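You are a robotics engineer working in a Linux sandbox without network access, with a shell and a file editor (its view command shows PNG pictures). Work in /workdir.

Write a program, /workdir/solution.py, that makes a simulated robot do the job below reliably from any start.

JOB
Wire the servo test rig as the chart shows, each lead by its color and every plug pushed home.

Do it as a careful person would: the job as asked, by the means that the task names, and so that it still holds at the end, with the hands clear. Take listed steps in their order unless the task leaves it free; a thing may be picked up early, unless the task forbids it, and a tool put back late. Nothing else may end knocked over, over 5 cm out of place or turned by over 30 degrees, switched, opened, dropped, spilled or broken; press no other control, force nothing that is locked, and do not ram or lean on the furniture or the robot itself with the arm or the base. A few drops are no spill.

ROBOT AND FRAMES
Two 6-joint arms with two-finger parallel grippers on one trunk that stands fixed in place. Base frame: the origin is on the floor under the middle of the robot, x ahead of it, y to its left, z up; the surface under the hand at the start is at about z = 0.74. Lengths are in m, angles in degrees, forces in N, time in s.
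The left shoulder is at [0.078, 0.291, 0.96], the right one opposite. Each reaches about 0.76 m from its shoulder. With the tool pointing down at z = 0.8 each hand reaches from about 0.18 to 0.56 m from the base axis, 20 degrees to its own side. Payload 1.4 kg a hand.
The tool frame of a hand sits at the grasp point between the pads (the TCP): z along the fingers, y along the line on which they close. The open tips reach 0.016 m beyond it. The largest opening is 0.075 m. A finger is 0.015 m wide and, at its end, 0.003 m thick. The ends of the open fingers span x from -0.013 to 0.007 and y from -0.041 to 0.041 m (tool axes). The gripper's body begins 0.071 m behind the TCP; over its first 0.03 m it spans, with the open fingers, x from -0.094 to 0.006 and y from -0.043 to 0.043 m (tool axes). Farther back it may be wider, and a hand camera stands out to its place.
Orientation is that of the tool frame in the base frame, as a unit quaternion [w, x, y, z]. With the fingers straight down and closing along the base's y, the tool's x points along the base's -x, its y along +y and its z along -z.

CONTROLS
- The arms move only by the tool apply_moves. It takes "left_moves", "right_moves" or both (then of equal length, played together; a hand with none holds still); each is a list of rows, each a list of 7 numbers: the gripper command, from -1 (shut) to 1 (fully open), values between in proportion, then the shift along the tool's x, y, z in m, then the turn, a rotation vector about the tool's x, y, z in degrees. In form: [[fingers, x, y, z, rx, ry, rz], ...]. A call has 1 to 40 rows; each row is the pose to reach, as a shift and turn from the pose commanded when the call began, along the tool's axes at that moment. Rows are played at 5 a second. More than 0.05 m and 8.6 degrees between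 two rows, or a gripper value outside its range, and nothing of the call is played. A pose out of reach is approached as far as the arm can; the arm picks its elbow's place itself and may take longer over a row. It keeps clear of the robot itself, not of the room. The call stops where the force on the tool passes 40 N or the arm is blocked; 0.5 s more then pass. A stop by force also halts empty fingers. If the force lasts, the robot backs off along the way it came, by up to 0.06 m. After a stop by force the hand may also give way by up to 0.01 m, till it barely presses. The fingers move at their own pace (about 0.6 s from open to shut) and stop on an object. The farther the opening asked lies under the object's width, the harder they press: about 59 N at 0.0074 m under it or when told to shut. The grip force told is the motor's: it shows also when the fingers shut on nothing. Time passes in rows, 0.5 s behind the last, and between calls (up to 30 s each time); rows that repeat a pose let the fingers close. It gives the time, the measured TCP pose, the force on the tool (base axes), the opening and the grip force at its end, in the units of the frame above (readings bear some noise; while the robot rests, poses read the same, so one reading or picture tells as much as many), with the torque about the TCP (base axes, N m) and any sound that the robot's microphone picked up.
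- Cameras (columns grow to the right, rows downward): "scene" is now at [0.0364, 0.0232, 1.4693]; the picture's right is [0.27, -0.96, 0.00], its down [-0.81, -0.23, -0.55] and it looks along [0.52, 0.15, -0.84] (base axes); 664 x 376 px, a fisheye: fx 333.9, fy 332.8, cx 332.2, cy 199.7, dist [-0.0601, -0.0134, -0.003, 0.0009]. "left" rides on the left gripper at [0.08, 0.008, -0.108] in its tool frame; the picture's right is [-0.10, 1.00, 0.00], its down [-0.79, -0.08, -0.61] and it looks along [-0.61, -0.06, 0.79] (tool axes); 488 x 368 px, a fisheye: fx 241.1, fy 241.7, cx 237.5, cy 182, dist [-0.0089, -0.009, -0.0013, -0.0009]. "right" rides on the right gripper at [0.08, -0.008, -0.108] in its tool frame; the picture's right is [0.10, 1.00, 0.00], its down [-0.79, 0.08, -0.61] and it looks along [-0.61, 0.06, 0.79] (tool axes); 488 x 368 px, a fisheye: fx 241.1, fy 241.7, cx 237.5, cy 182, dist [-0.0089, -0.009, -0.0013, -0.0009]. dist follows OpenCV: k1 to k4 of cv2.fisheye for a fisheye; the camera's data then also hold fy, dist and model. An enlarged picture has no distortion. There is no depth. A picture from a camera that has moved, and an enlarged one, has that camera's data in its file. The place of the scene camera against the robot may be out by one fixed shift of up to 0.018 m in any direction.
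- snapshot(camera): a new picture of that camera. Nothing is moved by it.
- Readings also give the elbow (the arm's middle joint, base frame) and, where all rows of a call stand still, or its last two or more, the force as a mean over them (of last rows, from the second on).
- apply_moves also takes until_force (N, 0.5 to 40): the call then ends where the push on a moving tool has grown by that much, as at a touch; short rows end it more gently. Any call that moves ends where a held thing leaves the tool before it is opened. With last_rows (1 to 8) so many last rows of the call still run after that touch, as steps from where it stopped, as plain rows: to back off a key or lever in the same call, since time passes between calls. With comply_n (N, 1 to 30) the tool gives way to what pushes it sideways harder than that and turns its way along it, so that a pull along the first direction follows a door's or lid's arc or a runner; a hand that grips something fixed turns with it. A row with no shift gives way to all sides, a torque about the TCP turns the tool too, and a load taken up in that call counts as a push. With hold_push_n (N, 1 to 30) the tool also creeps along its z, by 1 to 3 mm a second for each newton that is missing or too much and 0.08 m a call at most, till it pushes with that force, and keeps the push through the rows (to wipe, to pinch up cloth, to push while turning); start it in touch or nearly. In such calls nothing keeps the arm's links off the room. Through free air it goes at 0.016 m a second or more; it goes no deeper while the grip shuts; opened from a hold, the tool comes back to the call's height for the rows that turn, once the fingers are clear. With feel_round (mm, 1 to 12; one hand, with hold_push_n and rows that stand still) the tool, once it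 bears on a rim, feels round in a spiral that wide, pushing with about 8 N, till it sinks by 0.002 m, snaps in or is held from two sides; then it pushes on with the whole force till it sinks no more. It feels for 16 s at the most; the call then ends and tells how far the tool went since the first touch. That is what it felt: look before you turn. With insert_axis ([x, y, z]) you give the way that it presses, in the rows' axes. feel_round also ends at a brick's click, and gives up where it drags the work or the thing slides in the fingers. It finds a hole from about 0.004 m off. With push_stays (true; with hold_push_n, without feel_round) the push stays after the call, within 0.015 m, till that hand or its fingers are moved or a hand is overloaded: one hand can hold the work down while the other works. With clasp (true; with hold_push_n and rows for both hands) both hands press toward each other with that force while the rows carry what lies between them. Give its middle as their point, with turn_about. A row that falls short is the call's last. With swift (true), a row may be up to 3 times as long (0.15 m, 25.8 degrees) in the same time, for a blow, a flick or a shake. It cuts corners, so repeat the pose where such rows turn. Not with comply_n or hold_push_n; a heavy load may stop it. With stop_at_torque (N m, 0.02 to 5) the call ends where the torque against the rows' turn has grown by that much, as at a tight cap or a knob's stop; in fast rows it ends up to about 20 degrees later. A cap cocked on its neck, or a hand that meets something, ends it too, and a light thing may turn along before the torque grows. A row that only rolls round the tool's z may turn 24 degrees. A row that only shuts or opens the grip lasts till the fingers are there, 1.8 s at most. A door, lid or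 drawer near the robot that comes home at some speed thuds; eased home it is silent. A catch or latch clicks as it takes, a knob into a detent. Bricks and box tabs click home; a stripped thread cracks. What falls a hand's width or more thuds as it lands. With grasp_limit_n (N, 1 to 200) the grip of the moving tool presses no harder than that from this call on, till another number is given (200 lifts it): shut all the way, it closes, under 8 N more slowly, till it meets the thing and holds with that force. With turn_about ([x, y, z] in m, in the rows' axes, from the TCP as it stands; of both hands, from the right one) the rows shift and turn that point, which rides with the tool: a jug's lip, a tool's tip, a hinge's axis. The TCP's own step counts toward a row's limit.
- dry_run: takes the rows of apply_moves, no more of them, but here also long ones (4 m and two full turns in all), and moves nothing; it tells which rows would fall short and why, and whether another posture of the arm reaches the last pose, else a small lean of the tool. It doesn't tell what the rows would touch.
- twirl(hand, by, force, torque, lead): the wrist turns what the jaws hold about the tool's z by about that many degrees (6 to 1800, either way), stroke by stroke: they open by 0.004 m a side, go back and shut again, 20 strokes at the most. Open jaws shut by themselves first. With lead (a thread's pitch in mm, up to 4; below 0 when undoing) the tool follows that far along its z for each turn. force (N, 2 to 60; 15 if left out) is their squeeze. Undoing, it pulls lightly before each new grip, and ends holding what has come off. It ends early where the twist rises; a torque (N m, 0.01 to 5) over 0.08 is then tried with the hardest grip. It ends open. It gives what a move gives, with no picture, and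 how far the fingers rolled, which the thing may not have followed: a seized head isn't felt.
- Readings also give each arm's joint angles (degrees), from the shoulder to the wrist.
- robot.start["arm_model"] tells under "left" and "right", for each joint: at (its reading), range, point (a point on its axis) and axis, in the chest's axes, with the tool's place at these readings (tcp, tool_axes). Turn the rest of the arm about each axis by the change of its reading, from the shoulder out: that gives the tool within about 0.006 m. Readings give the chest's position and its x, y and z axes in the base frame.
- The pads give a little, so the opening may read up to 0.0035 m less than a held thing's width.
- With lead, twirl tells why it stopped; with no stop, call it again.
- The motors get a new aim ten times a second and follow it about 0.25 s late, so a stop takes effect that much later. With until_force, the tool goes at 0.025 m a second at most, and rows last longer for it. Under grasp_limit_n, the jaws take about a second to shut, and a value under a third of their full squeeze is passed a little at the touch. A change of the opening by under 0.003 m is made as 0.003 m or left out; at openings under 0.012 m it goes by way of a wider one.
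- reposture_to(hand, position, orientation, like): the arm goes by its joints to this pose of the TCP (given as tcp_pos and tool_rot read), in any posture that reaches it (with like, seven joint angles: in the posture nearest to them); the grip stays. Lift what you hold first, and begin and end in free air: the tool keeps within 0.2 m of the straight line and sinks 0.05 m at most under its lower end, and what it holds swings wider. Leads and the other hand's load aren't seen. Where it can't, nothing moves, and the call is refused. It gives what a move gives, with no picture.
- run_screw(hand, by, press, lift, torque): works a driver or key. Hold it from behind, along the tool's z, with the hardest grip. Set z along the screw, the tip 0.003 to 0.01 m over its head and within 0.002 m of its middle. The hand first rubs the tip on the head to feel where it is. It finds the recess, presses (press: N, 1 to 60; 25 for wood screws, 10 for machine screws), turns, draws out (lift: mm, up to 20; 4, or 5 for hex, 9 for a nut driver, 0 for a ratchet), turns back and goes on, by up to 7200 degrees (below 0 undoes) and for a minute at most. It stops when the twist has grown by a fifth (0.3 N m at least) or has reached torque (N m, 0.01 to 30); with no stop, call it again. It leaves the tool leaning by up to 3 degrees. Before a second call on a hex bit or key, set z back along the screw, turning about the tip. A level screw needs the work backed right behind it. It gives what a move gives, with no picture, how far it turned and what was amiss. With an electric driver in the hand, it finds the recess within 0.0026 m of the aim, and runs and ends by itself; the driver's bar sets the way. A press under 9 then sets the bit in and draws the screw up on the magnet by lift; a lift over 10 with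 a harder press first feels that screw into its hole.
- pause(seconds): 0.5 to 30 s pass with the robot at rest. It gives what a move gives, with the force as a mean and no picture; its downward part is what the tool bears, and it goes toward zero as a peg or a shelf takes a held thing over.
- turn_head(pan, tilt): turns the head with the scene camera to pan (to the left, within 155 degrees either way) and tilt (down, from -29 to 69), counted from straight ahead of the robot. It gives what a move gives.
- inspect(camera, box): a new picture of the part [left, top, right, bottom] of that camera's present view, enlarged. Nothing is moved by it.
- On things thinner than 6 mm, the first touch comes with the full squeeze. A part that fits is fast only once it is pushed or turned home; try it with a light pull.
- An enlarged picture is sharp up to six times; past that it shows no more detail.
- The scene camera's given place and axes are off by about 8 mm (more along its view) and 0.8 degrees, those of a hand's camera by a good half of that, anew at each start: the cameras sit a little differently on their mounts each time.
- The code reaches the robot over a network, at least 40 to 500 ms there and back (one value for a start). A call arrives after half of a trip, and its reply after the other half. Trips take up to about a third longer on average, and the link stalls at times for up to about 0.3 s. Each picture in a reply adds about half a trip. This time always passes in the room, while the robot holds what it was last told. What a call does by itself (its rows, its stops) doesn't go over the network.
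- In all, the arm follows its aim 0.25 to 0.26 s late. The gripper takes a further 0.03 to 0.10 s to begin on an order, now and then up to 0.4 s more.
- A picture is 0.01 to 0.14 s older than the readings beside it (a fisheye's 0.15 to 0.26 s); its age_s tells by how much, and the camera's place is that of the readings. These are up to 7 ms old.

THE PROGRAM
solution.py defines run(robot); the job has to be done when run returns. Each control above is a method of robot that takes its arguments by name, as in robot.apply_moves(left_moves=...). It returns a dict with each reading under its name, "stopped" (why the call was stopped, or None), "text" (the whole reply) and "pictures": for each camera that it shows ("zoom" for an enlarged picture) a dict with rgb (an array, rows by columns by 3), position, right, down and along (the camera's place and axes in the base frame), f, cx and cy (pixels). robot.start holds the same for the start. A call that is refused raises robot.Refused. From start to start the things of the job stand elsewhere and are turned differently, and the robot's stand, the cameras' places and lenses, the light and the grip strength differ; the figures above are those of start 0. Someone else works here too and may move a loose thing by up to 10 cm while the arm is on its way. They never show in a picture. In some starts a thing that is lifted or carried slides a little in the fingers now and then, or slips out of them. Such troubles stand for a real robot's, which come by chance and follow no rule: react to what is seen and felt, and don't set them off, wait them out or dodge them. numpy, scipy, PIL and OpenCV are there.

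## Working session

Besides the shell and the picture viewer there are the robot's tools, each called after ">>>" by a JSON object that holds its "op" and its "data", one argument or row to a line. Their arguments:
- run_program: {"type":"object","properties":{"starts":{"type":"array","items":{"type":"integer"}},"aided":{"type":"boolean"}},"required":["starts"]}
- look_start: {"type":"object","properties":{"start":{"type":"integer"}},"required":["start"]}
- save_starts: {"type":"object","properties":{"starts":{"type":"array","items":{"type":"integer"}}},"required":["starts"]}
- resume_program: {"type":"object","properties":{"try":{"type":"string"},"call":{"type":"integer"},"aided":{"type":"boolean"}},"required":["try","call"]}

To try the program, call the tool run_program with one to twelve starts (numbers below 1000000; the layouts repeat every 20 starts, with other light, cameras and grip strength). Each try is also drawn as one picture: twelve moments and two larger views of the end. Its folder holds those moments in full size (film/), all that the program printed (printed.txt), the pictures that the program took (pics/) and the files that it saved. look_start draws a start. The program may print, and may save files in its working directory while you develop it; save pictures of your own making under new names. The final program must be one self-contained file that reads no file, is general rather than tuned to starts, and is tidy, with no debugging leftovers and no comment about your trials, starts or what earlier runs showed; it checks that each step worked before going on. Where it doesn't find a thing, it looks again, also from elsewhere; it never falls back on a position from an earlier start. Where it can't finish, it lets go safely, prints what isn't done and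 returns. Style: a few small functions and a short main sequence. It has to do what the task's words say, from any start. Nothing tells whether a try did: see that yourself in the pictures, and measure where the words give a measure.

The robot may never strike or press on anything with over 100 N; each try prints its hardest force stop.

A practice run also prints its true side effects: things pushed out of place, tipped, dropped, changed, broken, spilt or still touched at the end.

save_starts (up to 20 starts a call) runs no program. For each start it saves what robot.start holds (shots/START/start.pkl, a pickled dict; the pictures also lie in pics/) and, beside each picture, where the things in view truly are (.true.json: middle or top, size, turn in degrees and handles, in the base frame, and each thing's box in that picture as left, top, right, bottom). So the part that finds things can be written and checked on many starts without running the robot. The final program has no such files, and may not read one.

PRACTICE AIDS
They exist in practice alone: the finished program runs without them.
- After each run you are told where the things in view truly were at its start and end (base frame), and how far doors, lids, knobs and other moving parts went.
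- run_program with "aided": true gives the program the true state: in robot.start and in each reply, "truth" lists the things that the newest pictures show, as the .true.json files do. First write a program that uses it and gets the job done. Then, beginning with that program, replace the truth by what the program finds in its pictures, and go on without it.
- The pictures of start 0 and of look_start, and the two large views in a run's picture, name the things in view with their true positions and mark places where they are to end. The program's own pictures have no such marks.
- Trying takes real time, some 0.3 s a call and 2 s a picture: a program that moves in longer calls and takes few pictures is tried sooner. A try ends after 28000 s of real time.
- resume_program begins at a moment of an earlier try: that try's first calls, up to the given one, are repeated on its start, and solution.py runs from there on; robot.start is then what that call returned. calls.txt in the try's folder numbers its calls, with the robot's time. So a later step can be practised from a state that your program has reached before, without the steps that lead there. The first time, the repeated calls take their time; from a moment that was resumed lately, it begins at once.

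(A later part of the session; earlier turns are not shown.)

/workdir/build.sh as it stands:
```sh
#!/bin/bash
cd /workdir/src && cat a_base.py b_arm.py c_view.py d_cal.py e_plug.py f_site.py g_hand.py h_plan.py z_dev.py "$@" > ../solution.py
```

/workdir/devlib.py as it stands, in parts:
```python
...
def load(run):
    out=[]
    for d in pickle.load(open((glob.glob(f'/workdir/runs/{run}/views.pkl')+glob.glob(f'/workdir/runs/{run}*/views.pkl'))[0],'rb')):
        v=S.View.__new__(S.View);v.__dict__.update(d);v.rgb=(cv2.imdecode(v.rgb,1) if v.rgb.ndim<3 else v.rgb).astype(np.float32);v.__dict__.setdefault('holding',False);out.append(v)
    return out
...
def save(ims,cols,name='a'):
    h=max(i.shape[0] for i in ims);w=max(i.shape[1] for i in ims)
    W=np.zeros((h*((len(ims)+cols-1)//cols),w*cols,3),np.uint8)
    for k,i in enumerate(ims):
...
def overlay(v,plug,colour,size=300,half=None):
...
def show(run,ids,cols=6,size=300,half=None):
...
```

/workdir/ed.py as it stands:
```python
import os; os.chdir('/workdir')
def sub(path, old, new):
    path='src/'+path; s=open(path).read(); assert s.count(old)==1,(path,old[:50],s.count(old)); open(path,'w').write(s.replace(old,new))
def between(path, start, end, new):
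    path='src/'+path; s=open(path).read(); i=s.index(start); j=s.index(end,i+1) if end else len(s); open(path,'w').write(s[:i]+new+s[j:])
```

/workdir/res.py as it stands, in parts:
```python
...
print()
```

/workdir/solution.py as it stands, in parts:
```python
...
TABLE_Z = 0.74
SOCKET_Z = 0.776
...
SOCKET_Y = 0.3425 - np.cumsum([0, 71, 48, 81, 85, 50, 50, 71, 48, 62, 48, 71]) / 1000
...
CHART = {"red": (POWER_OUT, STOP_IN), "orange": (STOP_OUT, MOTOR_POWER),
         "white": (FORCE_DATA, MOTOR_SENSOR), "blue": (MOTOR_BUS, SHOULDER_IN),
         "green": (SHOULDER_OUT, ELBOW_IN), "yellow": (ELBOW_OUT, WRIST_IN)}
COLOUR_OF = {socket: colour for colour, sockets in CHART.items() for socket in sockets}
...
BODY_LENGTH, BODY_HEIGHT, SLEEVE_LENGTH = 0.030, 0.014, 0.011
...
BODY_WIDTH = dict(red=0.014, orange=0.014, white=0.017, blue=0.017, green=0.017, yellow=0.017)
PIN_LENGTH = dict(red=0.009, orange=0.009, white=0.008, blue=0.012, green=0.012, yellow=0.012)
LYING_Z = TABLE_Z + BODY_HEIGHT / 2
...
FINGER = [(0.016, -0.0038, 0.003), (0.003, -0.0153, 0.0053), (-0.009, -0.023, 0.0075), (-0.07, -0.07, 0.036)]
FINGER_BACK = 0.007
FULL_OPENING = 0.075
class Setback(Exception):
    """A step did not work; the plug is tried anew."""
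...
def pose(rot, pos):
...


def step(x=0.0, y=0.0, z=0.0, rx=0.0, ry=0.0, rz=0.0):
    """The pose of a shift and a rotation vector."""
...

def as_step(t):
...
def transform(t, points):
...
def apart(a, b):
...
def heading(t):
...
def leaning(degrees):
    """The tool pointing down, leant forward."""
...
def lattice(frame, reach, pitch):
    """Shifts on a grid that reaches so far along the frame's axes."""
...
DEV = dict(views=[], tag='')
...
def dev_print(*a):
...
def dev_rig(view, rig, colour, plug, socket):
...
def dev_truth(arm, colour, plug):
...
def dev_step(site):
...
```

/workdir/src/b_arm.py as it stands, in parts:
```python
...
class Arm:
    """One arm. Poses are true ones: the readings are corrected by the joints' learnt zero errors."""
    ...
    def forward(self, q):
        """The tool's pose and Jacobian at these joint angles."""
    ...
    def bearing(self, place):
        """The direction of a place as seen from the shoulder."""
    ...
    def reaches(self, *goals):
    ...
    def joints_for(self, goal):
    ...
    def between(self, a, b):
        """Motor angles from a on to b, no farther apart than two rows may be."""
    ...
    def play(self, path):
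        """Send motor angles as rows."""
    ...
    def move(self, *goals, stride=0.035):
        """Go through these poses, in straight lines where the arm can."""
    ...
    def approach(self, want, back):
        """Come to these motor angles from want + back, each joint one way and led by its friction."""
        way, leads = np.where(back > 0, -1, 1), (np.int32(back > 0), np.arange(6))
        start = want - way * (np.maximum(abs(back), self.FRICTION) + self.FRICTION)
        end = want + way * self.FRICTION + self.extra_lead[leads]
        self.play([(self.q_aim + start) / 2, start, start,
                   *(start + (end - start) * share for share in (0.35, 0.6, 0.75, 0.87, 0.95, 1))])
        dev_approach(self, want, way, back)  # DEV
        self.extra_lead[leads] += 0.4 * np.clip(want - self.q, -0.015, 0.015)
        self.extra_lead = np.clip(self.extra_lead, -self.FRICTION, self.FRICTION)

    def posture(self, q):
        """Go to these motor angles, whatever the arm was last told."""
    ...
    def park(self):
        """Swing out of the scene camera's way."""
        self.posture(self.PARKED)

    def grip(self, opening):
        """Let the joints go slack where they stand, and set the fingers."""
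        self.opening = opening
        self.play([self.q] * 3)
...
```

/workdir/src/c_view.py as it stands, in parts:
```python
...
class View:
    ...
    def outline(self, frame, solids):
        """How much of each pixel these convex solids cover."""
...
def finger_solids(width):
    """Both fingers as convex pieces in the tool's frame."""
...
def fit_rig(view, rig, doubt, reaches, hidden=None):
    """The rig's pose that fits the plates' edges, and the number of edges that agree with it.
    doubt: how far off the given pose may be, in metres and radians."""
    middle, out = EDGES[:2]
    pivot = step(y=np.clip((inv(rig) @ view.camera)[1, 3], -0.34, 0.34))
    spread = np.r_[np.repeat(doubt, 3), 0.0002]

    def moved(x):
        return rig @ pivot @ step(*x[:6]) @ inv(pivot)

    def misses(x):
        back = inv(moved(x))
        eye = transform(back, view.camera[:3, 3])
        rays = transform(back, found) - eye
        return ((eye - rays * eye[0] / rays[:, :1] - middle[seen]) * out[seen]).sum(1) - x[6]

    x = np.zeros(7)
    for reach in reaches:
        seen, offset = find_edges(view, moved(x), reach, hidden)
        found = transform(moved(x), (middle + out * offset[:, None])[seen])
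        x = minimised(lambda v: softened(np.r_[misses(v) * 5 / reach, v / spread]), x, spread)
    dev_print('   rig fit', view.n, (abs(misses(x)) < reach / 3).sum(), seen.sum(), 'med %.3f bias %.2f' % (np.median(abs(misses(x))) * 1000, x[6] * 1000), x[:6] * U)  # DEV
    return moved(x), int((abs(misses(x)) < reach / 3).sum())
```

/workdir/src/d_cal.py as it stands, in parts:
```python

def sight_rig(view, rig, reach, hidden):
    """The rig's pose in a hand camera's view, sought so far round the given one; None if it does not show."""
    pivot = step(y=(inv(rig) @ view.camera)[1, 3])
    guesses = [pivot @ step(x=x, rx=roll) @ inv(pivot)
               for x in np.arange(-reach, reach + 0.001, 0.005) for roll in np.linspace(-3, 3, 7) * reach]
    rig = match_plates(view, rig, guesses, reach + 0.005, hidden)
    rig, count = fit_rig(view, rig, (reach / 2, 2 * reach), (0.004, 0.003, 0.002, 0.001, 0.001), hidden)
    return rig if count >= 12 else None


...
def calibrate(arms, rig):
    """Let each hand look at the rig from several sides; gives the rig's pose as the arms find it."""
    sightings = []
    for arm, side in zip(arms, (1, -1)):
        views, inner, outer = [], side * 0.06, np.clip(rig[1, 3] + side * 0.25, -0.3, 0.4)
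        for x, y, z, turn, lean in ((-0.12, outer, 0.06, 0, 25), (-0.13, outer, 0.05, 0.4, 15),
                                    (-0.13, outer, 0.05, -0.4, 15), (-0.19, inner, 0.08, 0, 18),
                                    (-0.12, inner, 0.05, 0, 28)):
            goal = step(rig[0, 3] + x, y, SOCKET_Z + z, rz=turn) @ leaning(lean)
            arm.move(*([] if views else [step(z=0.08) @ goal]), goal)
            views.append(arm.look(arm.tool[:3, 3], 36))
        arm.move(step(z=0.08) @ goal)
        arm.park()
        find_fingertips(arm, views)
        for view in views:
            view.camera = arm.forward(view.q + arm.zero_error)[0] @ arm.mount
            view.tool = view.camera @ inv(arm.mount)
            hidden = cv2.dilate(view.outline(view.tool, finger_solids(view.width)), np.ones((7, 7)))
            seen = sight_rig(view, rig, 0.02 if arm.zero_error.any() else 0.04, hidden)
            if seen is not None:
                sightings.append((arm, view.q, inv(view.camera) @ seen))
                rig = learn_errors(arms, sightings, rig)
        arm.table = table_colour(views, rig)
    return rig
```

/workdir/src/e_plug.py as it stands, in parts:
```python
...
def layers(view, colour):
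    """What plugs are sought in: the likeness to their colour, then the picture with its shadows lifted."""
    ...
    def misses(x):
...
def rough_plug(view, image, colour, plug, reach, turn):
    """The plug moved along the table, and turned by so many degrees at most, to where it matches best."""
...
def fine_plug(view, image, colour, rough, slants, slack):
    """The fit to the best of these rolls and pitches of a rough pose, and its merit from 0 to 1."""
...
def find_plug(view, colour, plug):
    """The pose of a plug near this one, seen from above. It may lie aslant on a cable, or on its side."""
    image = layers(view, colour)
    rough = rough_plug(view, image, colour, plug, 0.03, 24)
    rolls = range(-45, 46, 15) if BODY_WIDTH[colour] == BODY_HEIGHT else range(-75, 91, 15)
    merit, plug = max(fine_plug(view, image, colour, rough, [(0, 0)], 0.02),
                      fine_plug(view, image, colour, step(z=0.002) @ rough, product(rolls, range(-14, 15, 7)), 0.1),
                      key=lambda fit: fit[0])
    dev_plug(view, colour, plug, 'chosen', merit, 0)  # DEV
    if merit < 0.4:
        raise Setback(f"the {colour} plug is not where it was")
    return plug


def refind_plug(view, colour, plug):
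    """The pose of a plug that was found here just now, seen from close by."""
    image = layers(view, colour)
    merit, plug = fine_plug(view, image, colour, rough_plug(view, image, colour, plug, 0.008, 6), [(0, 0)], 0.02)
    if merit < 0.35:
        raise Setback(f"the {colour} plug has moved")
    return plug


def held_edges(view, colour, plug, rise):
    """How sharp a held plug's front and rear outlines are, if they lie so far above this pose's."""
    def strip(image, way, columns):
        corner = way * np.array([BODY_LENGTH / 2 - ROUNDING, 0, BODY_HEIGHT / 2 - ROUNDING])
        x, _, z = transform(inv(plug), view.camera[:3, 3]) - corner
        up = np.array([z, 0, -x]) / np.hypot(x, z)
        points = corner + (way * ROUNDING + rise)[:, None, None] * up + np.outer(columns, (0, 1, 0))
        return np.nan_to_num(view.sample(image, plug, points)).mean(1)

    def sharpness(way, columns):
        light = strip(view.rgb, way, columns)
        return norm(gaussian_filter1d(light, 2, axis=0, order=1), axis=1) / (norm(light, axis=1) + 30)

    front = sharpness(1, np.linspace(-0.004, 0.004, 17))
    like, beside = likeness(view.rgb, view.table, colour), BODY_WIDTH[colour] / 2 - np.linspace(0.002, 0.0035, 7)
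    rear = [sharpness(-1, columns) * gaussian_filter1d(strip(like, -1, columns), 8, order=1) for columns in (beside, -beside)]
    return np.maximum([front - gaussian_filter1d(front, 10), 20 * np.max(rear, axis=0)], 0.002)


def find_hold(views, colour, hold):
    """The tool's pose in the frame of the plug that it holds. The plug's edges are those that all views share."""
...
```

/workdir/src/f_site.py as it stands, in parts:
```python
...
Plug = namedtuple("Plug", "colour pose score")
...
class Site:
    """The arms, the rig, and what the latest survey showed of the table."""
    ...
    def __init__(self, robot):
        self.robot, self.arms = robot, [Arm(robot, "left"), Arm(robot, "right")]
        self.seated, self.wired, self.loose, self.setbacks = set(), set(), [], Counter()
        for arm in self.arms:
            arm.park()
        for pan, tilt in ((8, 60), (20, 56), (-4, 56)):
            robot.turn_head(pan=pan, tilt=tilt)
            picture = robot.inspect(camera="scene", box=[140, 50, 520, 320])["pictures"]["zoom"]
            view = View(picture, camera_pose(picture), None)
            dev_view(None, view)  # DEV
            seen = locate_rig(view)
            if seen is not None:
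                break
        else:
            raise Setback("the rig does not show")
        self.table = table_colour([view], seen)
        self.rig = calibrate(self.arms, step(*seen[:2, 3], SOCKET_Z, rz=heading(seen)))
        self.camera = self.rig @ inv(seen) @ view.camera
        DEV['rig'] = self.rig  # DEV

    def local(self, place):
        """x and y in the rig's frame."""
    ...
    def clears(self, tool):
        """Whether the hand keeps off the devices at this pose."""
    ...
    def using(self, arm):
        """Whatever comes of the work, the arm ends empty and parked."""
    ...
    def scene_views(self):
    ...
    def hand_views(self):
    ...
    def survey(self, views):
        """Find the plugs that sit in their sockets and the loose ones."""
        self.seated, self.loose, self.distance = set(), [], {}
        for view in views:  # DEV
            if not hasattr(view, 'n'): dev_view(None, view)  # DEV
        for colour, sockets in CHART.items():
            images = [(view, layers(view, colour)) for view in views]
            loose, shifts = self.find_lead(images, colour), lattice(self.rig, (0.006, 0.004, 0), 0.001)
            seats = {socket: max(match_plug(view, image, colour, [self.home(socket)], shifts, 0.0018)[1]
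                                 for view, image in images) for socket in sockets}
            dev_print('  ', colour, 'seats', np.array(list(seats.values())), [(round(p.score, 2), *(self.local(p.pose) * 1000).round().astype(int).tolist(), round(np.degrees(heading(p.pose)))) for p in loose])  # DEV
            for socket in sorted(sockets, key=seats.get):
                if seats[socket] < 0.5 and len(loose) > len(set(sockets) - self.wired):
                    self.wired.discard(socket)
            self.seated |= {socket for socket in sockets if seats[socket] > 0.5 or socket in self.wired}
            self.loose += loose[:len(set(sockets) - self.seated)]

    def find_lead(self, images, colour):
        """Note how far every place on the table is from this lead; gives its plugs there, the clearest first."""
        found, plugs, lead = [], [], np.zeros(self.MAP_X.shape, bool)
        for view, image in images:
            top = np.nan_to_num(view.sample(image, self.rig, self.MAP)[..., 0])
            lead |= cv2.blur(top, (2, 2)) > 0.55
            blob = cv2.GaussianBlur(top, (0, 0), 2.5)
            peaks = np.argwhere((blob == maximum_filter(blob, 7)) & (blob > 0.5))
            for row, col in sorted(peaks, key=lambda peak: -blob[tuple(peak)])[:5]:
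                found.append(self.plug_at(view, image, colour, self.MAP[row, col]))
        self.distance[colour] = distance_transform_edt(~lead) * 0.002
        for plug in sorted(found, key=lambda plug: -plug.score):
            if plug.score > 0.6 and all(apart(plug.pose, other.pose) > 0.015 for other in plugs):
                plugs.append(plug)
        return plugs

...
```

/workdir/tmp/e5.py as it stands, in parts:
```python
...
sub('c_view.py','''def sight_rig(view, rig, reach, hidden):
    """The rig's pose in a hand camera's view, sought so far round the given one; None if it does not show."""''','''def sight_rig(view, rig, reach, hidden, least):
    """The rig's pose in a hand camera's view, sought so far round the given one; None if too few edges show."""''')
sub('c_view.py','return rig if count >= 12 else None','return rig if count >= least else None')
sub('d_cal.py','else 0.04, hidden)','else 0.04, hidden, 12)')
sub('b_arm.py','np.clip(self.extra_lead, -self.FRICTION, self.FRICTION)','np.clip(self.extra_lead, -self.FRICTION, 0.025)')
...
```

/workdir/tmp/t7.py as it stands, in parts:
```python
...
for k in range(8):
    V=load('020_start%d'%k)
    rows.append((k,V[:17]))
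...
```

```bash
cd /workdir && cat > src/g_hand.py <<'E'


# ---------------------------------------------------------------- handling plugs

def holding(lean, x):
    """The tool in a plug's frame, leaning so far, with its fingertips at x along the plug."""
    low = np.max(np.array([FINGER_BACK, FINGER[0][1]]) * np.sin(np.radians(lean)))
    return step(x, 0, low - 0.0033) @ leaning(lean) @ step(z=-FINGER[0][0])


HOLD = holding(32, -0.0055)             # for plugging in: the slanting fingers clear the devices
HOLDS = [HOLD] + [step(rz=turn) @ holding(lean, 0) for turn, lean in (
    (0, 8), (np.pi, 32), (np.pi, 8), (0, -18), (np.pi, -18))]
PAD_GIVE = 0.0011


def unrolled(plug):
    return step(*plug[:3, 3], rz=heading(plug)) @ step(ry=-np.arcsin(plug[2, 0]))


def look_at(arm, plug, hold):
    """Hover over a plug with the fingers half open; gives the plug's pose."""
    arm.opening = BODY_WIDTH[plug.colour] + 0.018
    above = step(z=0.05) @ plug.pose @ hold
    leans = (0.35, 0.17) if hold[2, 2] > -0.9 else ()
    hover = next((above @ step(ry=lean) for lean in leans if arm.reaches(above @ step(ry=lean))), above)
    arm.move(step(z=0.1) @ hover, hover)
    return find_plug(arm.look(plug.pose[:3, 3], 24), plug.colour, plug.pose)


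def take(arm, colour, place, hold):
    """Bring the fingers round a plug and shut them; gives the tool's pose in its frame."""
    def miss():
        return as_step(inv(unrolled(place)) @ arm.tool @ inv(hold))

    arm.move(step(z=0.025) @ unrolled(place) @ hold)
    height = place[2, 3]
    for count in range(12):
        goal = step(z=0 if count else 0.007) @ unrolled(place) @ hold
        want = arm.joints_for(goal)
        with suppress(Setback):
            arm.approach(want, arm.joints_for(step(z=0.015) @ goal) - want)
        room = np.array([0.002, 0.003, 0.0016, 0.1, 0.1, 0.1]) * (1 + count / 15)
        if count % 4 == 0 or np.all(abs(miss()) < room):
            place = refind_plug(arm.look(place[:3, 3], 16), colour, place, height)
            dev_print('   pick miss', count, miss() * U)  # DEV
            if np.all(abs(miss()) < room):
                arm.grip(0)
                return step(*miss() * (1, 0, 1, 0, 1, 0)) @ hold        # the pads centre the plug
    raise Setback(f"the fingers do not get round the {colour} plug")


def pick(site, arm, plug, hold):
    """Take hold of a loose plug."""
    hold = take(arm, plug.colour, look_at(arm, plug, hold), hold)
    dev_print('   width', arm.width); dev_truth(arm, plug.colour, arm.tool @ inv(hold))  # DEV
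    if abs(arm.width + PAD_GIVE - BODY_WIDTH[plug.colour]) < 0.0012:
        arm.hold = hold
        return
    if abs(arm.width + PAD_GIVE - BODY_HEIGHT) < 0.0008:
        roll_over(site, arm, hold, (-1) ** site.setbacks[plug.colour])
    raise Setback(f"the {plug.colour} plug does not sit right in the fingers")


def roll_over(site, arm, hold, way):
    """Tip a plug that lay on its side, so that it falls onto a broad face when it is let go."""
    for roll in np.array([1, -1, 0.8, -0.8]) * way:
        goal = step(z=0.012) @ arm.tool @ inv(hold) @ step(rx=roll) @ hold
        if arm.reaches(goal, step(z=0.03) @ goal) and site.clears(goal):
            dev_print('   ROLL', roll)  # DEV
            arm.move(step(z=0.04) @ arm.tool, step(z=0.03) @ goal, goal)
            return


def carry(site, arm, goal, height):
    """Take the tool to a pose along the row of devices, so high that its plug's cable clears the others."""
    def aloft(x, y):
        place = site.rig @ step(np.clip(x, -0.16, -0.11), y)
        return step(*place[:2, 3], TABLE_Z + height, rz=arm.bearing(place)) @ leaning(20 + 120 * height)

    here, there = site.local(arm.tool), site.local(goal)
    arm.move(step(z=0.03) @ arm.tool, aloft(*0.8 * here + 0.2 * there), aloft(*there), step(z=0.03) @ goal, goal,
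             stride=0.025)


def lay_down(site, arm):
    """Lower the held plug onto the table, clear of the devices; nearer to the shoulder if the arm needs that."""
    plug = arm.tool @ inv(arm.hold)
    x, y, z = plug[:3, 3] + site.rig[:3, 0] * min(-0.07 - site.local(plug)[0], 0)
    easier = np.array([0.38 - x, arm.pivots[0, 1] / 2 - y, -heading(arm.tool @ inv(HOLD))])
    for dx, dy, turn in np.outer((0, 0.15, 0.4, 1), easier):
        above, near, down = (step(x + dx, y + dy, height, rz=heading(plug) + turn) @ arm.hold
                             for height in (z, LYING_Z + 0.008, LYING_Z - 0.002))
        with suppress(Setback):
            if arm.reaches(down):
                arm.move(above, near, stride=0.02)
                arm.move(down, stride=0.004)
        if (arm.tool @ inv(arm.hold))[2, 3] < LYING_Z + 0.015 or arm.width < 0.005:
            return


def let_go(site, arm):
    """Lay down what the hand holds, and park the arm."""
    if arm.hold is not None and arm.width > 0.005:
        lay_down(site, arm)
        dev_print('   laid', (arm.tool @ inv(arm.hold))[:3, 3] * 1000)  # DEV
    arm.hold = None
    with suppress(Setback):
        arm.grip(min(arm.width + 0.012, FULL_OPENING))
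    with suppress(Setback):
        arm.move(step(z=0.04) @ arm.tool @ step(z=-0.01), stride=0.015)
    with suppress(Setback):
        arm.move(step(z=0.1) @ arm.tool @ step(ry=-0.2))
    arm.park()


class Insertion:
    """A held plug on its way into a socket."""
    SWING = np.radians(1.5)          # the last millimetres are a swing of the wrist alone

    def __init__(self, site, arm, socket):
        self.site, self.arm, self.socket, self.rig = site, arm, socket, site.rig
        self.colour = COLOUR_OF[socket]
        self.pin = PIN_LENGTH[self.colour]

    @property
    def mouth(self):
        return self.rig @ step(y=SOCKET_Y[self.socket])

    @property
    def tip(self):
        """The pin's tip in the tool's frame."""
        return inv(self.arm.hold) @ step(x=BODY_LENGTH / 2 + self.pin)

    @property
    def depth(self):
        return self.offset(self.arm.q)[0]

    def tool_at(self, offset):
        """The tool's pose that puts the pin's tip at this offset from the socket's mouth."""
        return self.mouth @ step(*offset) @ inv(self.tip)

    def offset(self, q):
        """The pin's tip from the socket's mouth at these motor angles."""
        return (inv(self.mouth) @ self.arm.forward(q + self.arm.zero_error)[0] @ self.tip)[:3, 3]

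    def over_table(self, back=0.125, lean=10):
        """A pose in front of the socket where the camera sees the plug against the table."""
        place = self.site.home(self.socket) @ step(-back, 0, 0.04)
        return step(*place[:3, 3], rz=self.arm.bearing(place) / 2) @ leaning(lean)

    def check_hold(self):
        """See how the plug sits in the fingers, against two backgrounds."""
        arm, views = self.arm, []
        for goal in (self.over_table(), self.over_table(0.1, 4)):
            arm.move(goal)
            views.append(arm.look(transform(arm.tool @ inv(arm.hold), (0, 0, 0)), 15))
        if arm.width < 0.01:
            raise Setback(f"the {self.colour} plug has slipped out")
        arm.hold = find_hold(views, self.colour, arm.hold)
        dev_print('   hold', as_step(arm.hold @ inv(HOLD)) * U, arm.width); dev_truth(arm, self.colour, arm.tool @ inv(arm.hold))  # DEV
        if np.any(abs(as_step(arm.hold @ inv(HOLD))) > (0.007, 0.003, 0.005, 0.1, 0.17, 0.1)):
            raise Setback(f"the {self.colour} plug has slid in the fingers")

    def hidden(self, view):
        """The part of the picture that fingers and plugs cover."""
        box = lattice(np.eye(4), (1, 1, 1), 2)
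        body, pin = box * (0.017, 0.009, 0.0075), box * (0.001, 0.006, 0.004)
        held = np.r_[transform(inv(self.arm.hold), body), transform(self.tip, pin)]
        seated = [box * (0.016, 0.008, 0.0065) + (-0.016, SOCKET_Y[socket], 0) for socket in self.site.seated]
        hand = cv2.dilate(view.outline(view.tool, finger_solids(view.width) + [held]), np.ones((7, 7)))
        return hand | view.outline(self.rig, seated)

    def look(self):
        """Find the socket anew."""
        view = self.arm.look(transform(self.arm.tool @ self.tip, (-0.01, 0, 0)), 23)
        rig, count = fit_rig(view, self.rig, (0.002, 0.004), (0.003, 0.002, 0.001, 0.001), self.hidden(view))
        self.rig = rig if count >= 4 else self.rig
        dev_print('   tip', self.offset(self.arm.q) * 1000); dev_rig(view, self.rig, self.colour, self.arm.tool @ inv(self.arm.hold), self.socket)  # DEV

    def face(self):
        """Go in front of the socket and find the rig on the way."""
        for back, up in ((0.06, 0.015), (0.03, 0.003)):
            self.arm.move(self.tool_at((-back, 0, up)))
            view = self.arm.look(self.arm.tool[:3, 3], 36)
            seen = sight_rig(view, self.rig, 0.01 if self.rig is self.site.rig else 0.005, self.hidden(view), 7)
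            self.rig = self.rig if seen is None else seen
            dev_rig(view, self.rig, self.colour, self.arm.tool @ inv(self.arm.hold), self.socket)  # DEV
        if self.rig is self.site.rig:
            raise Setback("the sockets do not show")

    def touch(self):
        """The motor angles at which the wrist's swing brings the pin to the plate."""
        swing = self.SWING * np.eye(6)[Arm.WRIST]
        near, far = self.offset(self.arm.q - swing)[0], self.depth
        return self.arm.q + swing * far / (near - far)

    def stand_off(self, aim, swing):
        """Stand so that a swing of this size would bring the pin to a point of the plate."""
        want = self.arm.joints_for(self.tool_at((0, *aim)))
        back = self.arm.joints_for(self.tool_at((-0.02, *aim))) - want
        want[Arm.WRIST] += swing
        back[Arm.WRIST] = self.SWING
        self.arm.approach(want, back)
        dev_print('   line', np.degrees(want - self.arm.q), 'hit', self.offset(self.touch())[1:] * 1000)  # DEV

    def swing(self, beyond):
        """Swing the pin to the plate, and aim so many radians farther; gives the point that it meets."""
        arm, touch = self.arm, self.touch()
        point, end = self.offset(touch), arm.q_aim + touch - arm.q - beyond * np.eye(6)[Arm.WRIST]
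        arm.play(list(np.linspace(arm.q_aim, end, 4)[1:]))
        dev_print('   swung to', point * 1000)  # DEV
        return point

    def feel_plate(self):
        """Touch the plate above the hole. That tells the pin's distance from the camera, which no picture does."""
        self.stand_off((0, 0.008), 2 * self.SWING)
        self.swing(1.7 * self.SWING)
        self.look()
        dev_print('   FELT', self.arm.side, self.colour, self.offset(self.arm.q) * 1000)  # DEV
        ray = (self.tip - self.arm.mount)[:3, 3]
        ray *= self.depth / (inv(self.mouth) @ self.arm.tool)[0, :3].dot(ray)
        if norm(ray) > 0.009:
            raise Setback(f"the {self.colour} plug does not meet the plate")
        self.arm.hold = self.arm.hold @ step(*ray)

    def line_up(self, aim):
        """Stand so that the swing will meet this point of the plate."""
        def good():
            return np.all(abs(self.offset(self.touch())[1:] - aim) < np.array([0.0006, 0.0008]) * (1 + count / 10))

        for count in range(15):
            self.stand_off(aim, self.SWING)
            if good():
                self.look()
                if good():
                    return
        raise Setback(f"the {self.colour} plug does not line up")

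    def pressing(self, offset, force):
        """Motor aims with which the soft joints press the pin straight in."""
        q = self.arm.joints_for(self.tool_at(offset))
        tool, jac = self.arm.forward(q + self.arm.zero_error)
        push, lever = force * self.rig[:3, 0], transform(self.mouth, offset) - tool[:3, 3]
        way = np.sign(self.arm.joints_for(self.tool_at(np.add(offset, (0.002, 0, 0)))) - q)
        return q + jac.T @ np.r_[push, np.cross(lever, push)] / Arm.STIFFNESS + 0.7 * way * Arm.FRICTION

    def press(self, start, most):
        """Press the pin on from there, harder and harder, and ease off; tells whether the plug snapped home."""
        arm, (x, y, z) = self.arm, np.minimum(start, self.pin)
        ramp = [(np.interp(force, (2, most), (x, self.pin + 0.002)), force) for force in np.arange(2, most + 1, 2)]
        ramp += [ramp[-1], (self.pin, 0.6 * most), (self.pin, 0.3 * most), (self.pin, 2)]
        arm.heard = ""
        with suppress(Setback):
            arm.play([self.pressing((x, y, z), force) for x, force in ramp])
        dev_print('   pressed', most, self.offset(arm.q) * 1000, arm.heard); dev_truth(arm, self.colour, arm.tool @ inv(arm.hold))  # DEV
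        self.look()
        dev_print('   RESULT', arm.side, self.colour, self.socket, most, 'snap' in arm.heard, 'aim', start[1:] * 1000, 'end', (self.offset(arm.q) - (self.pin, 0, 0)) * 1000)  # DEV
        return "snap" in arm.heard

    def draw_back(self):
        """Pull the pin straight off the plate, or out of the mouth."""
        x, y, z = self.offset(self.arm.q)
        self.arm.play([self.pressing((x - back, y, z), -force) for back, force in ((0.004, 4), (0.01, 8), (0.02, 8))])
        self.arm.move(self.tool_at((-0.05, y, z + 0.01)))


def plug_in(site, arm, socket, height):
    """Put the held plug into a socket. Where it sticks short of home it is left for a new grip."""
    job = Insertion(site, arm, socket)
    carry(site, arm, job.over_table(), height)
    for aim in ((0, 0.0003), (0, 0.0003), (0, 0.0018), (0, -0.0012)):
        job.check_hold()
        job.face()
        job.feel_plate()
        job.line_up(aim)
        if job.press(job.swing(0.3 * job.SWING), 26) or job.depth > 0.003 and job.press(job.offset(arm.q), 32):
            site.wired.add(socket)
        if socket in site.wired or job.depth > 0.005:
            arm.hold = None
            return
        job.draw_back()
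    raise Setback(f"the {job.colour} plug does not go in")


def press_in(site, arm, socket):
    """Grip a plug that sits in its socket, and press it home."""
    job, hold = Insertion(site, arm, socket), step(x=-0.002) @ HOLD
    place = look_at(arm, Plug(job.colour, site.home(socket) @ step(x=-0.002), 1), hold)
    if np.any(abs(as_step(inv(site.home(socket)) @ place)) > (0.015, 0.007, 0.01, 0.3, 0.3, 0.2)):
        raise Setback(f"the {job.colour} plug is not in its socket")
    arm.hold = take(arm, job.colour, place, hold)
    try:
        job.look()
        if job.press(job.offset(arm.q), 30):
            site.wired.add(socket)
    finally:
        arm.hold = None
E
cat > tmp/e6.py <<'E'
from ed import *
sub('d_cal.py','''def sight_rig(view, rig, reach, hidden):
    """The rig's pose in a hand camera's view, sought so far round the given one; None if it does not show."""''','''def sight_rig(view, rig, reach, hidden, least):
    """The rig's pose in a hand camera's view, sought so far round the given one; None if too few edges show."""''')
sub('d_cal.py','return rig if count >= 12 else None','return rig if count >= least else None')
sub('d_cal.py','else 0.04, hidden)','else 0.04, hidden, 12)')
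sub('b_arm.py','np.clip(self.extra_lead, -self.FRICTION, self.FRICTION)','np.clip(self.extra_lead, -0.025, 0.025)')
sub('b_arm.py','''        self.posture(self.PARKED)
''','''        try:
            self.posture(self.PARKED)
        except Setback:
            self.play([np.r_[self.q[0], self.PARKED[1:]], self.PARKED])
''')
between('e_plug.py','def refind_plug(','def held_edges(','''def refind_plug(view, colour, plug, height):
    """The pose of a plug that was found here just now, seen from close by."""
    image = layers(view, colour)
    rough = rough_plug(view, image, colour, step(z=height - plug[2, 3]) @ plug, 0.008, 6)
    merit, plug = fine_plug(view, image, colour, rough, [(0, 0)], 0.02)
    if merit < 0.35:
        raise Setback(f"the {colour} plug has moved")
    return plug


''')
# survey: two plugs a lead
between('f_site.py','            for socket in sorted(sockets, key=seats.get):','    def find_lead','''            claims = [(seats[socket] + (0.4 if socket in self.wired else -0.1), socket) for socket in sockets]
            claims += [(plug.score, plug) for plug in loose]
            for score, claim in sorted(claims, key=lambda claim: -claim[0])[:2]:        # a lead has two ends
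                if isinstance(claim, Plug):
                    self.loose.append(claim)
                elif score > 0.5:
                    self.seated.add(claim)
        self.wired &= self.seated

''')
sub('f_site.py','self.seated, self.wired, self.loose, self.setbacks = set(), set(), [], Counter()','self.seated, self.wired, self.loose = set(), set(), []\n        self.setbacks, self.failures = Counter(), []')
E
python3 tmp/e6.py && cat > src/h_plan.py <<'E'


# ---------------------------------------------------------------- what to do next

def in_front(site, place, colour, margin=0.035):
    """Whether a plug here would end up under this lead once it is wired."""
    (x, y), ends = site.local(place), SOCKET_Y[list(CHART[colour])]
    return x > -0.23 and ends.min() - margin < y < ends.max() + margin


def failed(site, plug):
    """How often it has failed to move this plug from where it lies."""
    return sum(other.colour == plug.colour and apart(other.pose, plug.pose) < 0.02 for other in site.failures)


def in_the_way(site, colour):
    """The plugs to clear away before this lead is begun."""
    if site.seated & set(CHART[colour]):
        return []
    return [plug for plug in site.loose
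            if plug.colour != colour and in_front(site, plug.pose, colour) and failed(site, plug) < 3]


def can_hold(site, arm, place, hold):
    """Whether an arm can take a plug here, even if it lies a little otherwise than it seems to."""
    others = [step(*shift) @ place @ step(rz=turn) @ hold for shift, turn in (
        ((0, 0, 0.055), 0), ((-0.012, 0.005, 0), 0.1), ((-0.012, -0.005, 0), -0.1))]
    return site.clears(place @ hold) and arm.reaches(place @ hold, *others)


def rotated(choices, count):
    count %= max(len(choices), 1)
    return choices[count:] + choices[:count]


def grips(site, plug):
    """The arms and holds that can take a plug, the best first; after a failure the next one leads."""
    arms = sorted(site.arms, key=lambda arm: abs(arm.bearing(plug.pose)))
    ways = [(arm, hold) for hold in HOLDS for arm in arms if can_hold(site, arm, plug.pose, hold)]
    return rotated(ways, failed(site, plug))


def takers(site, socket):
    """The arms that can press a plug into this socket, the best first."""
    home = site.home(socket)
    arms = [arm for arm in site.arms if arm.reaches(step(x=0.012) @ home @ HOLD, step(z=0.055) @ home @ HOLD)]
    return rotated(sorted(arms, key=lambda arm: abs(arm.bearing(home))), site.setbacks[COLOUR_OF[socket]] // 4)


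def trouble(site, plug):
    """A cost for a plug that is crowded, hard to make out, or has failed before."""
    room = min([site.room(plug.pose, set(CHART) - {plug.colour})]
               + [apart(plug.pose, other.pose) - 0.015 for other in site.loose if other is not plug])
    return 80 * max(0.018 - room, 0) + 2 * (1 - plug.score) + 0.7 * failed(site, plug) + 0.1 * site.setbacks[plug.colour]


def free_spots(site, plug, cost_of):
    """Poses to lay this plug at, the best first: on bare table, in no lead's way, within its cable's reach."""
    waiting = [colour for colour in CHART if colour != plug.colour and not site.seated >= set(CHART[colour])]
    others = [other.pose for other in site.loose if other is not plug]
    ends = [site.home(socket) for socket in site.seated & set(CHART[plug.colour])]
    spots = []
    for x, y in lattice(np.eye(4), (0.06, 0.54, 0), 0.02)[:, :2]:
        spot = site.rig @ step(x - 0.125, y, LYING_Z - SOCKET_Z)
        if all(apart(spot, other) > 0.05 for other in others) and all(apart(spot, end) < 0.3 for end in ends):
            cost = cost_of(spot) + 0.2 * any(in_front(site, spot, colour) for colour in waiting)
            cost += 10 * max(0.03 - site.room(spot, set(CHART) - {plug.colour}), 0)
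            cost += 3 * max(0.02 - site.room(spot, [plug.colour]), 0)
            spots += [(cost + 0.05 * abs(turn), spot @ step(rz=turn)) for turn in (0, 0.5, -0.5, 1, -1, 1.5, -1.5)]
    return [spot for _, spot in sorted(spots, key=lambda entry: entry[0])[:500]]


def lift_for(site, plug, goal):
    """How high to carry a plug: high if its partner has to trail behind, else only clear of the cables."""
    if site.seated & set(CHART[plug.colour]):
        return 0.1
    partners = [other for other in site.loose if other is not plug and other.colour == plug.colour]
    return 0.12 if any(apart(other.pose, goal) < 0.25 for other in partners) else 0.25


def transfer(site, plug, cost_of, arms):
    """Lay a plug elsewhere, so that one of these arms can then pick it up for plugging in."""
    ways = grips(site, plug)
    for spot in free_spots(site, plug, cost_of):
        if any(can_hold(site, arm, spot, HOLD) for arm in arms):
            for arm, hold in ways:
                if can_hold(site, arm, spot, hold):
                    dev_print('TRANSFER', plug.colour, site.local(plug.pose) * 1000, '->', site.local(spot) * 1000, round(np.degrees(heading(spot))), arm.side, [h is hold for h in HOLDS].index(True))  # DEV
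                    with site.using(arm):
                        pick(site, arm, plug, hold)
                        carry(site, arm, step(z=0.012) @ spot @ arm.hold, lift_for(site, plug, spot))
                    return
    raise Setback(f"no hand can move the {plug.colour} plug")


def put_aside(site, plug, colour):
    """Move a plug out of a lead's way, leaving room for its partner if that has to go too."""
    margin = 0.055 * sum(other.colour == plug.colour for other in in_the_way(site, colour))
    start = site.rig @ step(-0.11, site.local(plug.pose)[1], LYING_Z - SOCKET_Z)
    transfer(site, plug, lambda spot: apart(spot, start) + 2 * in_front(site, spot, colour, margin), site.arms)


def next_end(site, colour):
    """The plug of this lead to take next, and its socket. The end that has farther to go leads."""
    sockets = [socket for socket in CHART[colour] if socket not in site.seated]
    plugs = sorted((plug for plug in site.loose if plug.colour == colour), key=lambda plug: -site.local(plug.pose)[1])
    middle = SOCKET_Y[sockets].mean()
    way = np.sign(middle - np.mean([site.local(plug.pose)[1] for plug in plugs]))
    return min(zip(plugs, sockets), key=lambda end: trouble(site, end[0]) - 0.2 * way * np.sign(SOCKET_Y[end[1]] - middle))


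def wire(site, plug, socket):
    """Bring a plug into its socket, or to where the socket's arm can take it."""
    for arm in takers(site, socket):
        if failed(site, plug) % 4 < 2 and can_hold(site, arm, plug.pose, HOLD):
            dev_print('WIRE', plug.colour, site.local(plug.pose) * 1000, '->', socket, arm.side, 'bearing', round(np.degrees(arm.bearing(site.home(socket)))))  # DEV
            with site.using(arm):
                pick(site, arm, plug, HOLD)
                plug_in(site, arm, socket, lift_for(site, plug, site.home(socket)))
            return
    transfer(site, plug, lambda spot: apart(spot, site.home(socket) @ step(x=-0.1)), takers(site, socket))


def effort(site, colour):
    """A cost for going on with this lead. Clearing is easiest at the ends of the row, next to bare table."""
    cost = min(trouble(site, plug) for plug in site.loose if plug.colour == colour)
    if in_the_way(site, colour):
        cost += 3 - 5 * abs(SOCKET_Y[list(CHART[colour])].mean())
    return cost - 2 * len(site.seated & set(CHART[colour]))


def take_a_step(site):
    """Press a plug home, or wire the lead that is least in need of clearing, or clear a plug out of its way."""
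    unpressed = [(Plug(COLOUR_OF[socket], site.home(socket), 1), socket) for socket in site.seated - site.wired]
    unpressed = [end for end in unpressed if failed(site, end[0]) < 2 or not site.loose]
    try:
        if unpressed:
            plug, socket = min(unpressed, key=lambda end: failed(site, end[0]))
            arm = takers(site, socket)[0]
            dev_print('PRESS', plug.colour, socket, arm.side)  # DEV
            with site.using(arm):
                return press_in(site, arm, socket)
        lead = min({plug.colour for plug in site.loose}, key=lambda colour: effort(site, colour))
        if in_the_way(site, lead):
            plug = max(in_the_way(site, lead), key=lambda plug: abs(site.local(plug.pose)[1]) - 0.1 * failed(site, plug))
            return put_aside(site, plug, lead)
        plug, socket = next_end(site, lead)
        wire(site, plug, socket)
    except Setback as setback:
        dev_print('SETBACK', plug.colour, setback)  # DEV
        site.setbacks[plug.colour] += 1
        site.failures.append(plug)


def run(robot):
    site = Site(robot)
    for _ in range(60):
        dev_step(site)  # DEV
        site.survey(site.scene_views())
        if len(site.wired) == len(SOCKET_Y):
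            break
        if not site.loose and site.seated == site.wired:
            site.survey(site.hand_views())
        if not site.loose and site.seated == site.wired:
            break
        take_a_step(site)
        if sum(site.setbacks.values()) > 14: break  # DEV
    print("wired:", sorted(site.wired))
E
sed -i 's/^        if job.press(job.offset(arm.q), 30):$/        if not job.press(job.offset(arm.q), 30):\n            raise Setback(f"the {job.colour} plug does not snap home")/; s/^            site.wired.add(socket)\n    finally/XX/' src/g_hand.py && python3 - <<'E'
from ed import *
sub('g_hand.py','''snap home")
            site.wired.add(socket)
''','''snap home")
        site.wired.add(socket)
''')
sub('c_view.py',"np.median(abs(misses(x))) * 1000","np.median([*abs(misses(x)), 0]) * 1000")
E
./build.sh; python3 -m pyflakes solution.py; cat > tmp/t5.py <<'E'
from devlib import *
import time
ims=[]
S.dev_plug=lambda view,c,p,kind,score,share:setattr(view,'note',getattr(view,'note','')+'%s %.2f %.2f '%(kind[-2:],score,share))
for k in (0,1,2,6):
    V=load('020_start%d'%k); n=0
    for i,v in enumerate(V):
        if getattr(v,'kind','').startswith('find') and not hasattr(V[i-1],'side'):
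            p=step(*v.plug[:2,3]+(.004,-.003),LYING_Z,rz=heading(v.plug)+.1); t=time.time(); n+=1
            try: q=find_plug(v,v.colour,p)
            except Setback: q=p
            tilt=as_step(step(rz=-heading(q))@q)[3:5]*57.3
            if abs(tilt).max()>8 or float(v.note.split()[-2])<0.7:
                print(k,i,v.colour,v.note,round(q[2,3]*1000,1),tilt.round(),'%.1fs'%(time.time()-t)); im=overlay(v,q,v.colour,170).copy(); cv2.putText(im,'%d/%d'%(k,i),(3,14),0,0.5,(0,255,255),1); ims.append(im)
    print(n)
save(ims,9)
E
./py tmp/t5.py
```

```text
0 154 white 02 0.71 0.68 10 0.96 0.86 en 0.81 0.00  753.5 [90.  0.] 1.7s
0 161 white 02 0.72 0.65 10 0.94 0.94 en 0.84 0.00  754.0 [90.  5.] 1.8s
0 166 white 02 0.73 0.68 10 0.95 0.97 en 0.86 0.00  753.7 [90.  5.] 1.8s
0 179 yellow 02 0.45 0.56 10 0.55 0.38 en 0.48 0.00  752.1 [-0. -0.] 1.7s
0 183 yellow 02 0.48 0.46 10 0.53 0.39 en 0.45 0.00  746.7 [0. 0.] 1.5s
0 195 yellow 02 0.76 0.80 10 0.85 0.89 en 0.77 0.00  753.2 [-8. 25.] 1.2s
0 260 orange 02 0.75 1.00 10 0.86 1.00 en 0.86 0.00  749.8 [19. -0.] 0.8s
0 274 orange 02 0.78 0.54 10 0.87 0.97 en 0.82 0.00  749.8 [19.  0.] 0.9s
28
1 26 blue 02 0.87 0.57 10 0.95 0.97 en 0.86 0.00  749.6 [18. -2.] 1.6s
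1 86 blue 02 0.81 0.81 10 0.96 0.97 en 0.87 0.00  754.9 [  2. -12.] 1.8s
1 334 yellow 02 0.78 0.62 10 0.85 0.87 en 0.76 0.00  752.0 [  1. -15.] 1.5s
1 348 orange 02 0.78 0.70 10 0.94 0.71 en 0.73 0.00  745.4 [ 12. -12.] 1.3s
1 381 yellow 02 0.73 0.81 10 0.82 1.00 en 0.81 0.00  748.9 [-2. 12.] 1.4s
34
2 421 white 02 0.65 0.42 10 0.93 1.00 en 0.87 0.00  753.2 [-28.  -0.] 1.2s
2 429 white 02 0.63 0.39 10 0.95 1.00 en 0.87 0.00  753.8 [-29.   0.] 1.2s
30
6 131 blue 02 0.65 0.38 10 0.79 0.61 en 0.60 0.00  748.8 [-20.  -1.] 1.3s
6 136 blue 02 0.65 0.45 10 0.82 0.59 en 0.61 0.00  747.8 [-15.  -5.] 1.4s
6 142 blue 02 0.71 0.66 10 0.90 0.53 en 0.66 0.00  756.4 [-8.  0.] 1.4s
29
python3.13: No module named pyflakes
```

View /workdir/tmp/a.png

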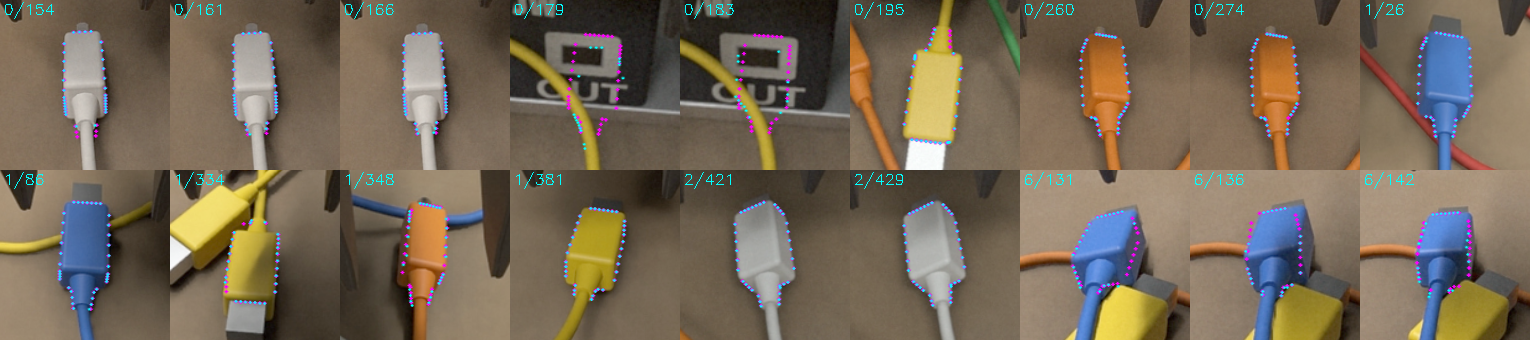

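```bash
cd /workdir && sed -i 's/    if merit < 0.4:/    if merit < 0.52:/' src/e_plug.py && ./build.sh
```

```text
(no output)
```

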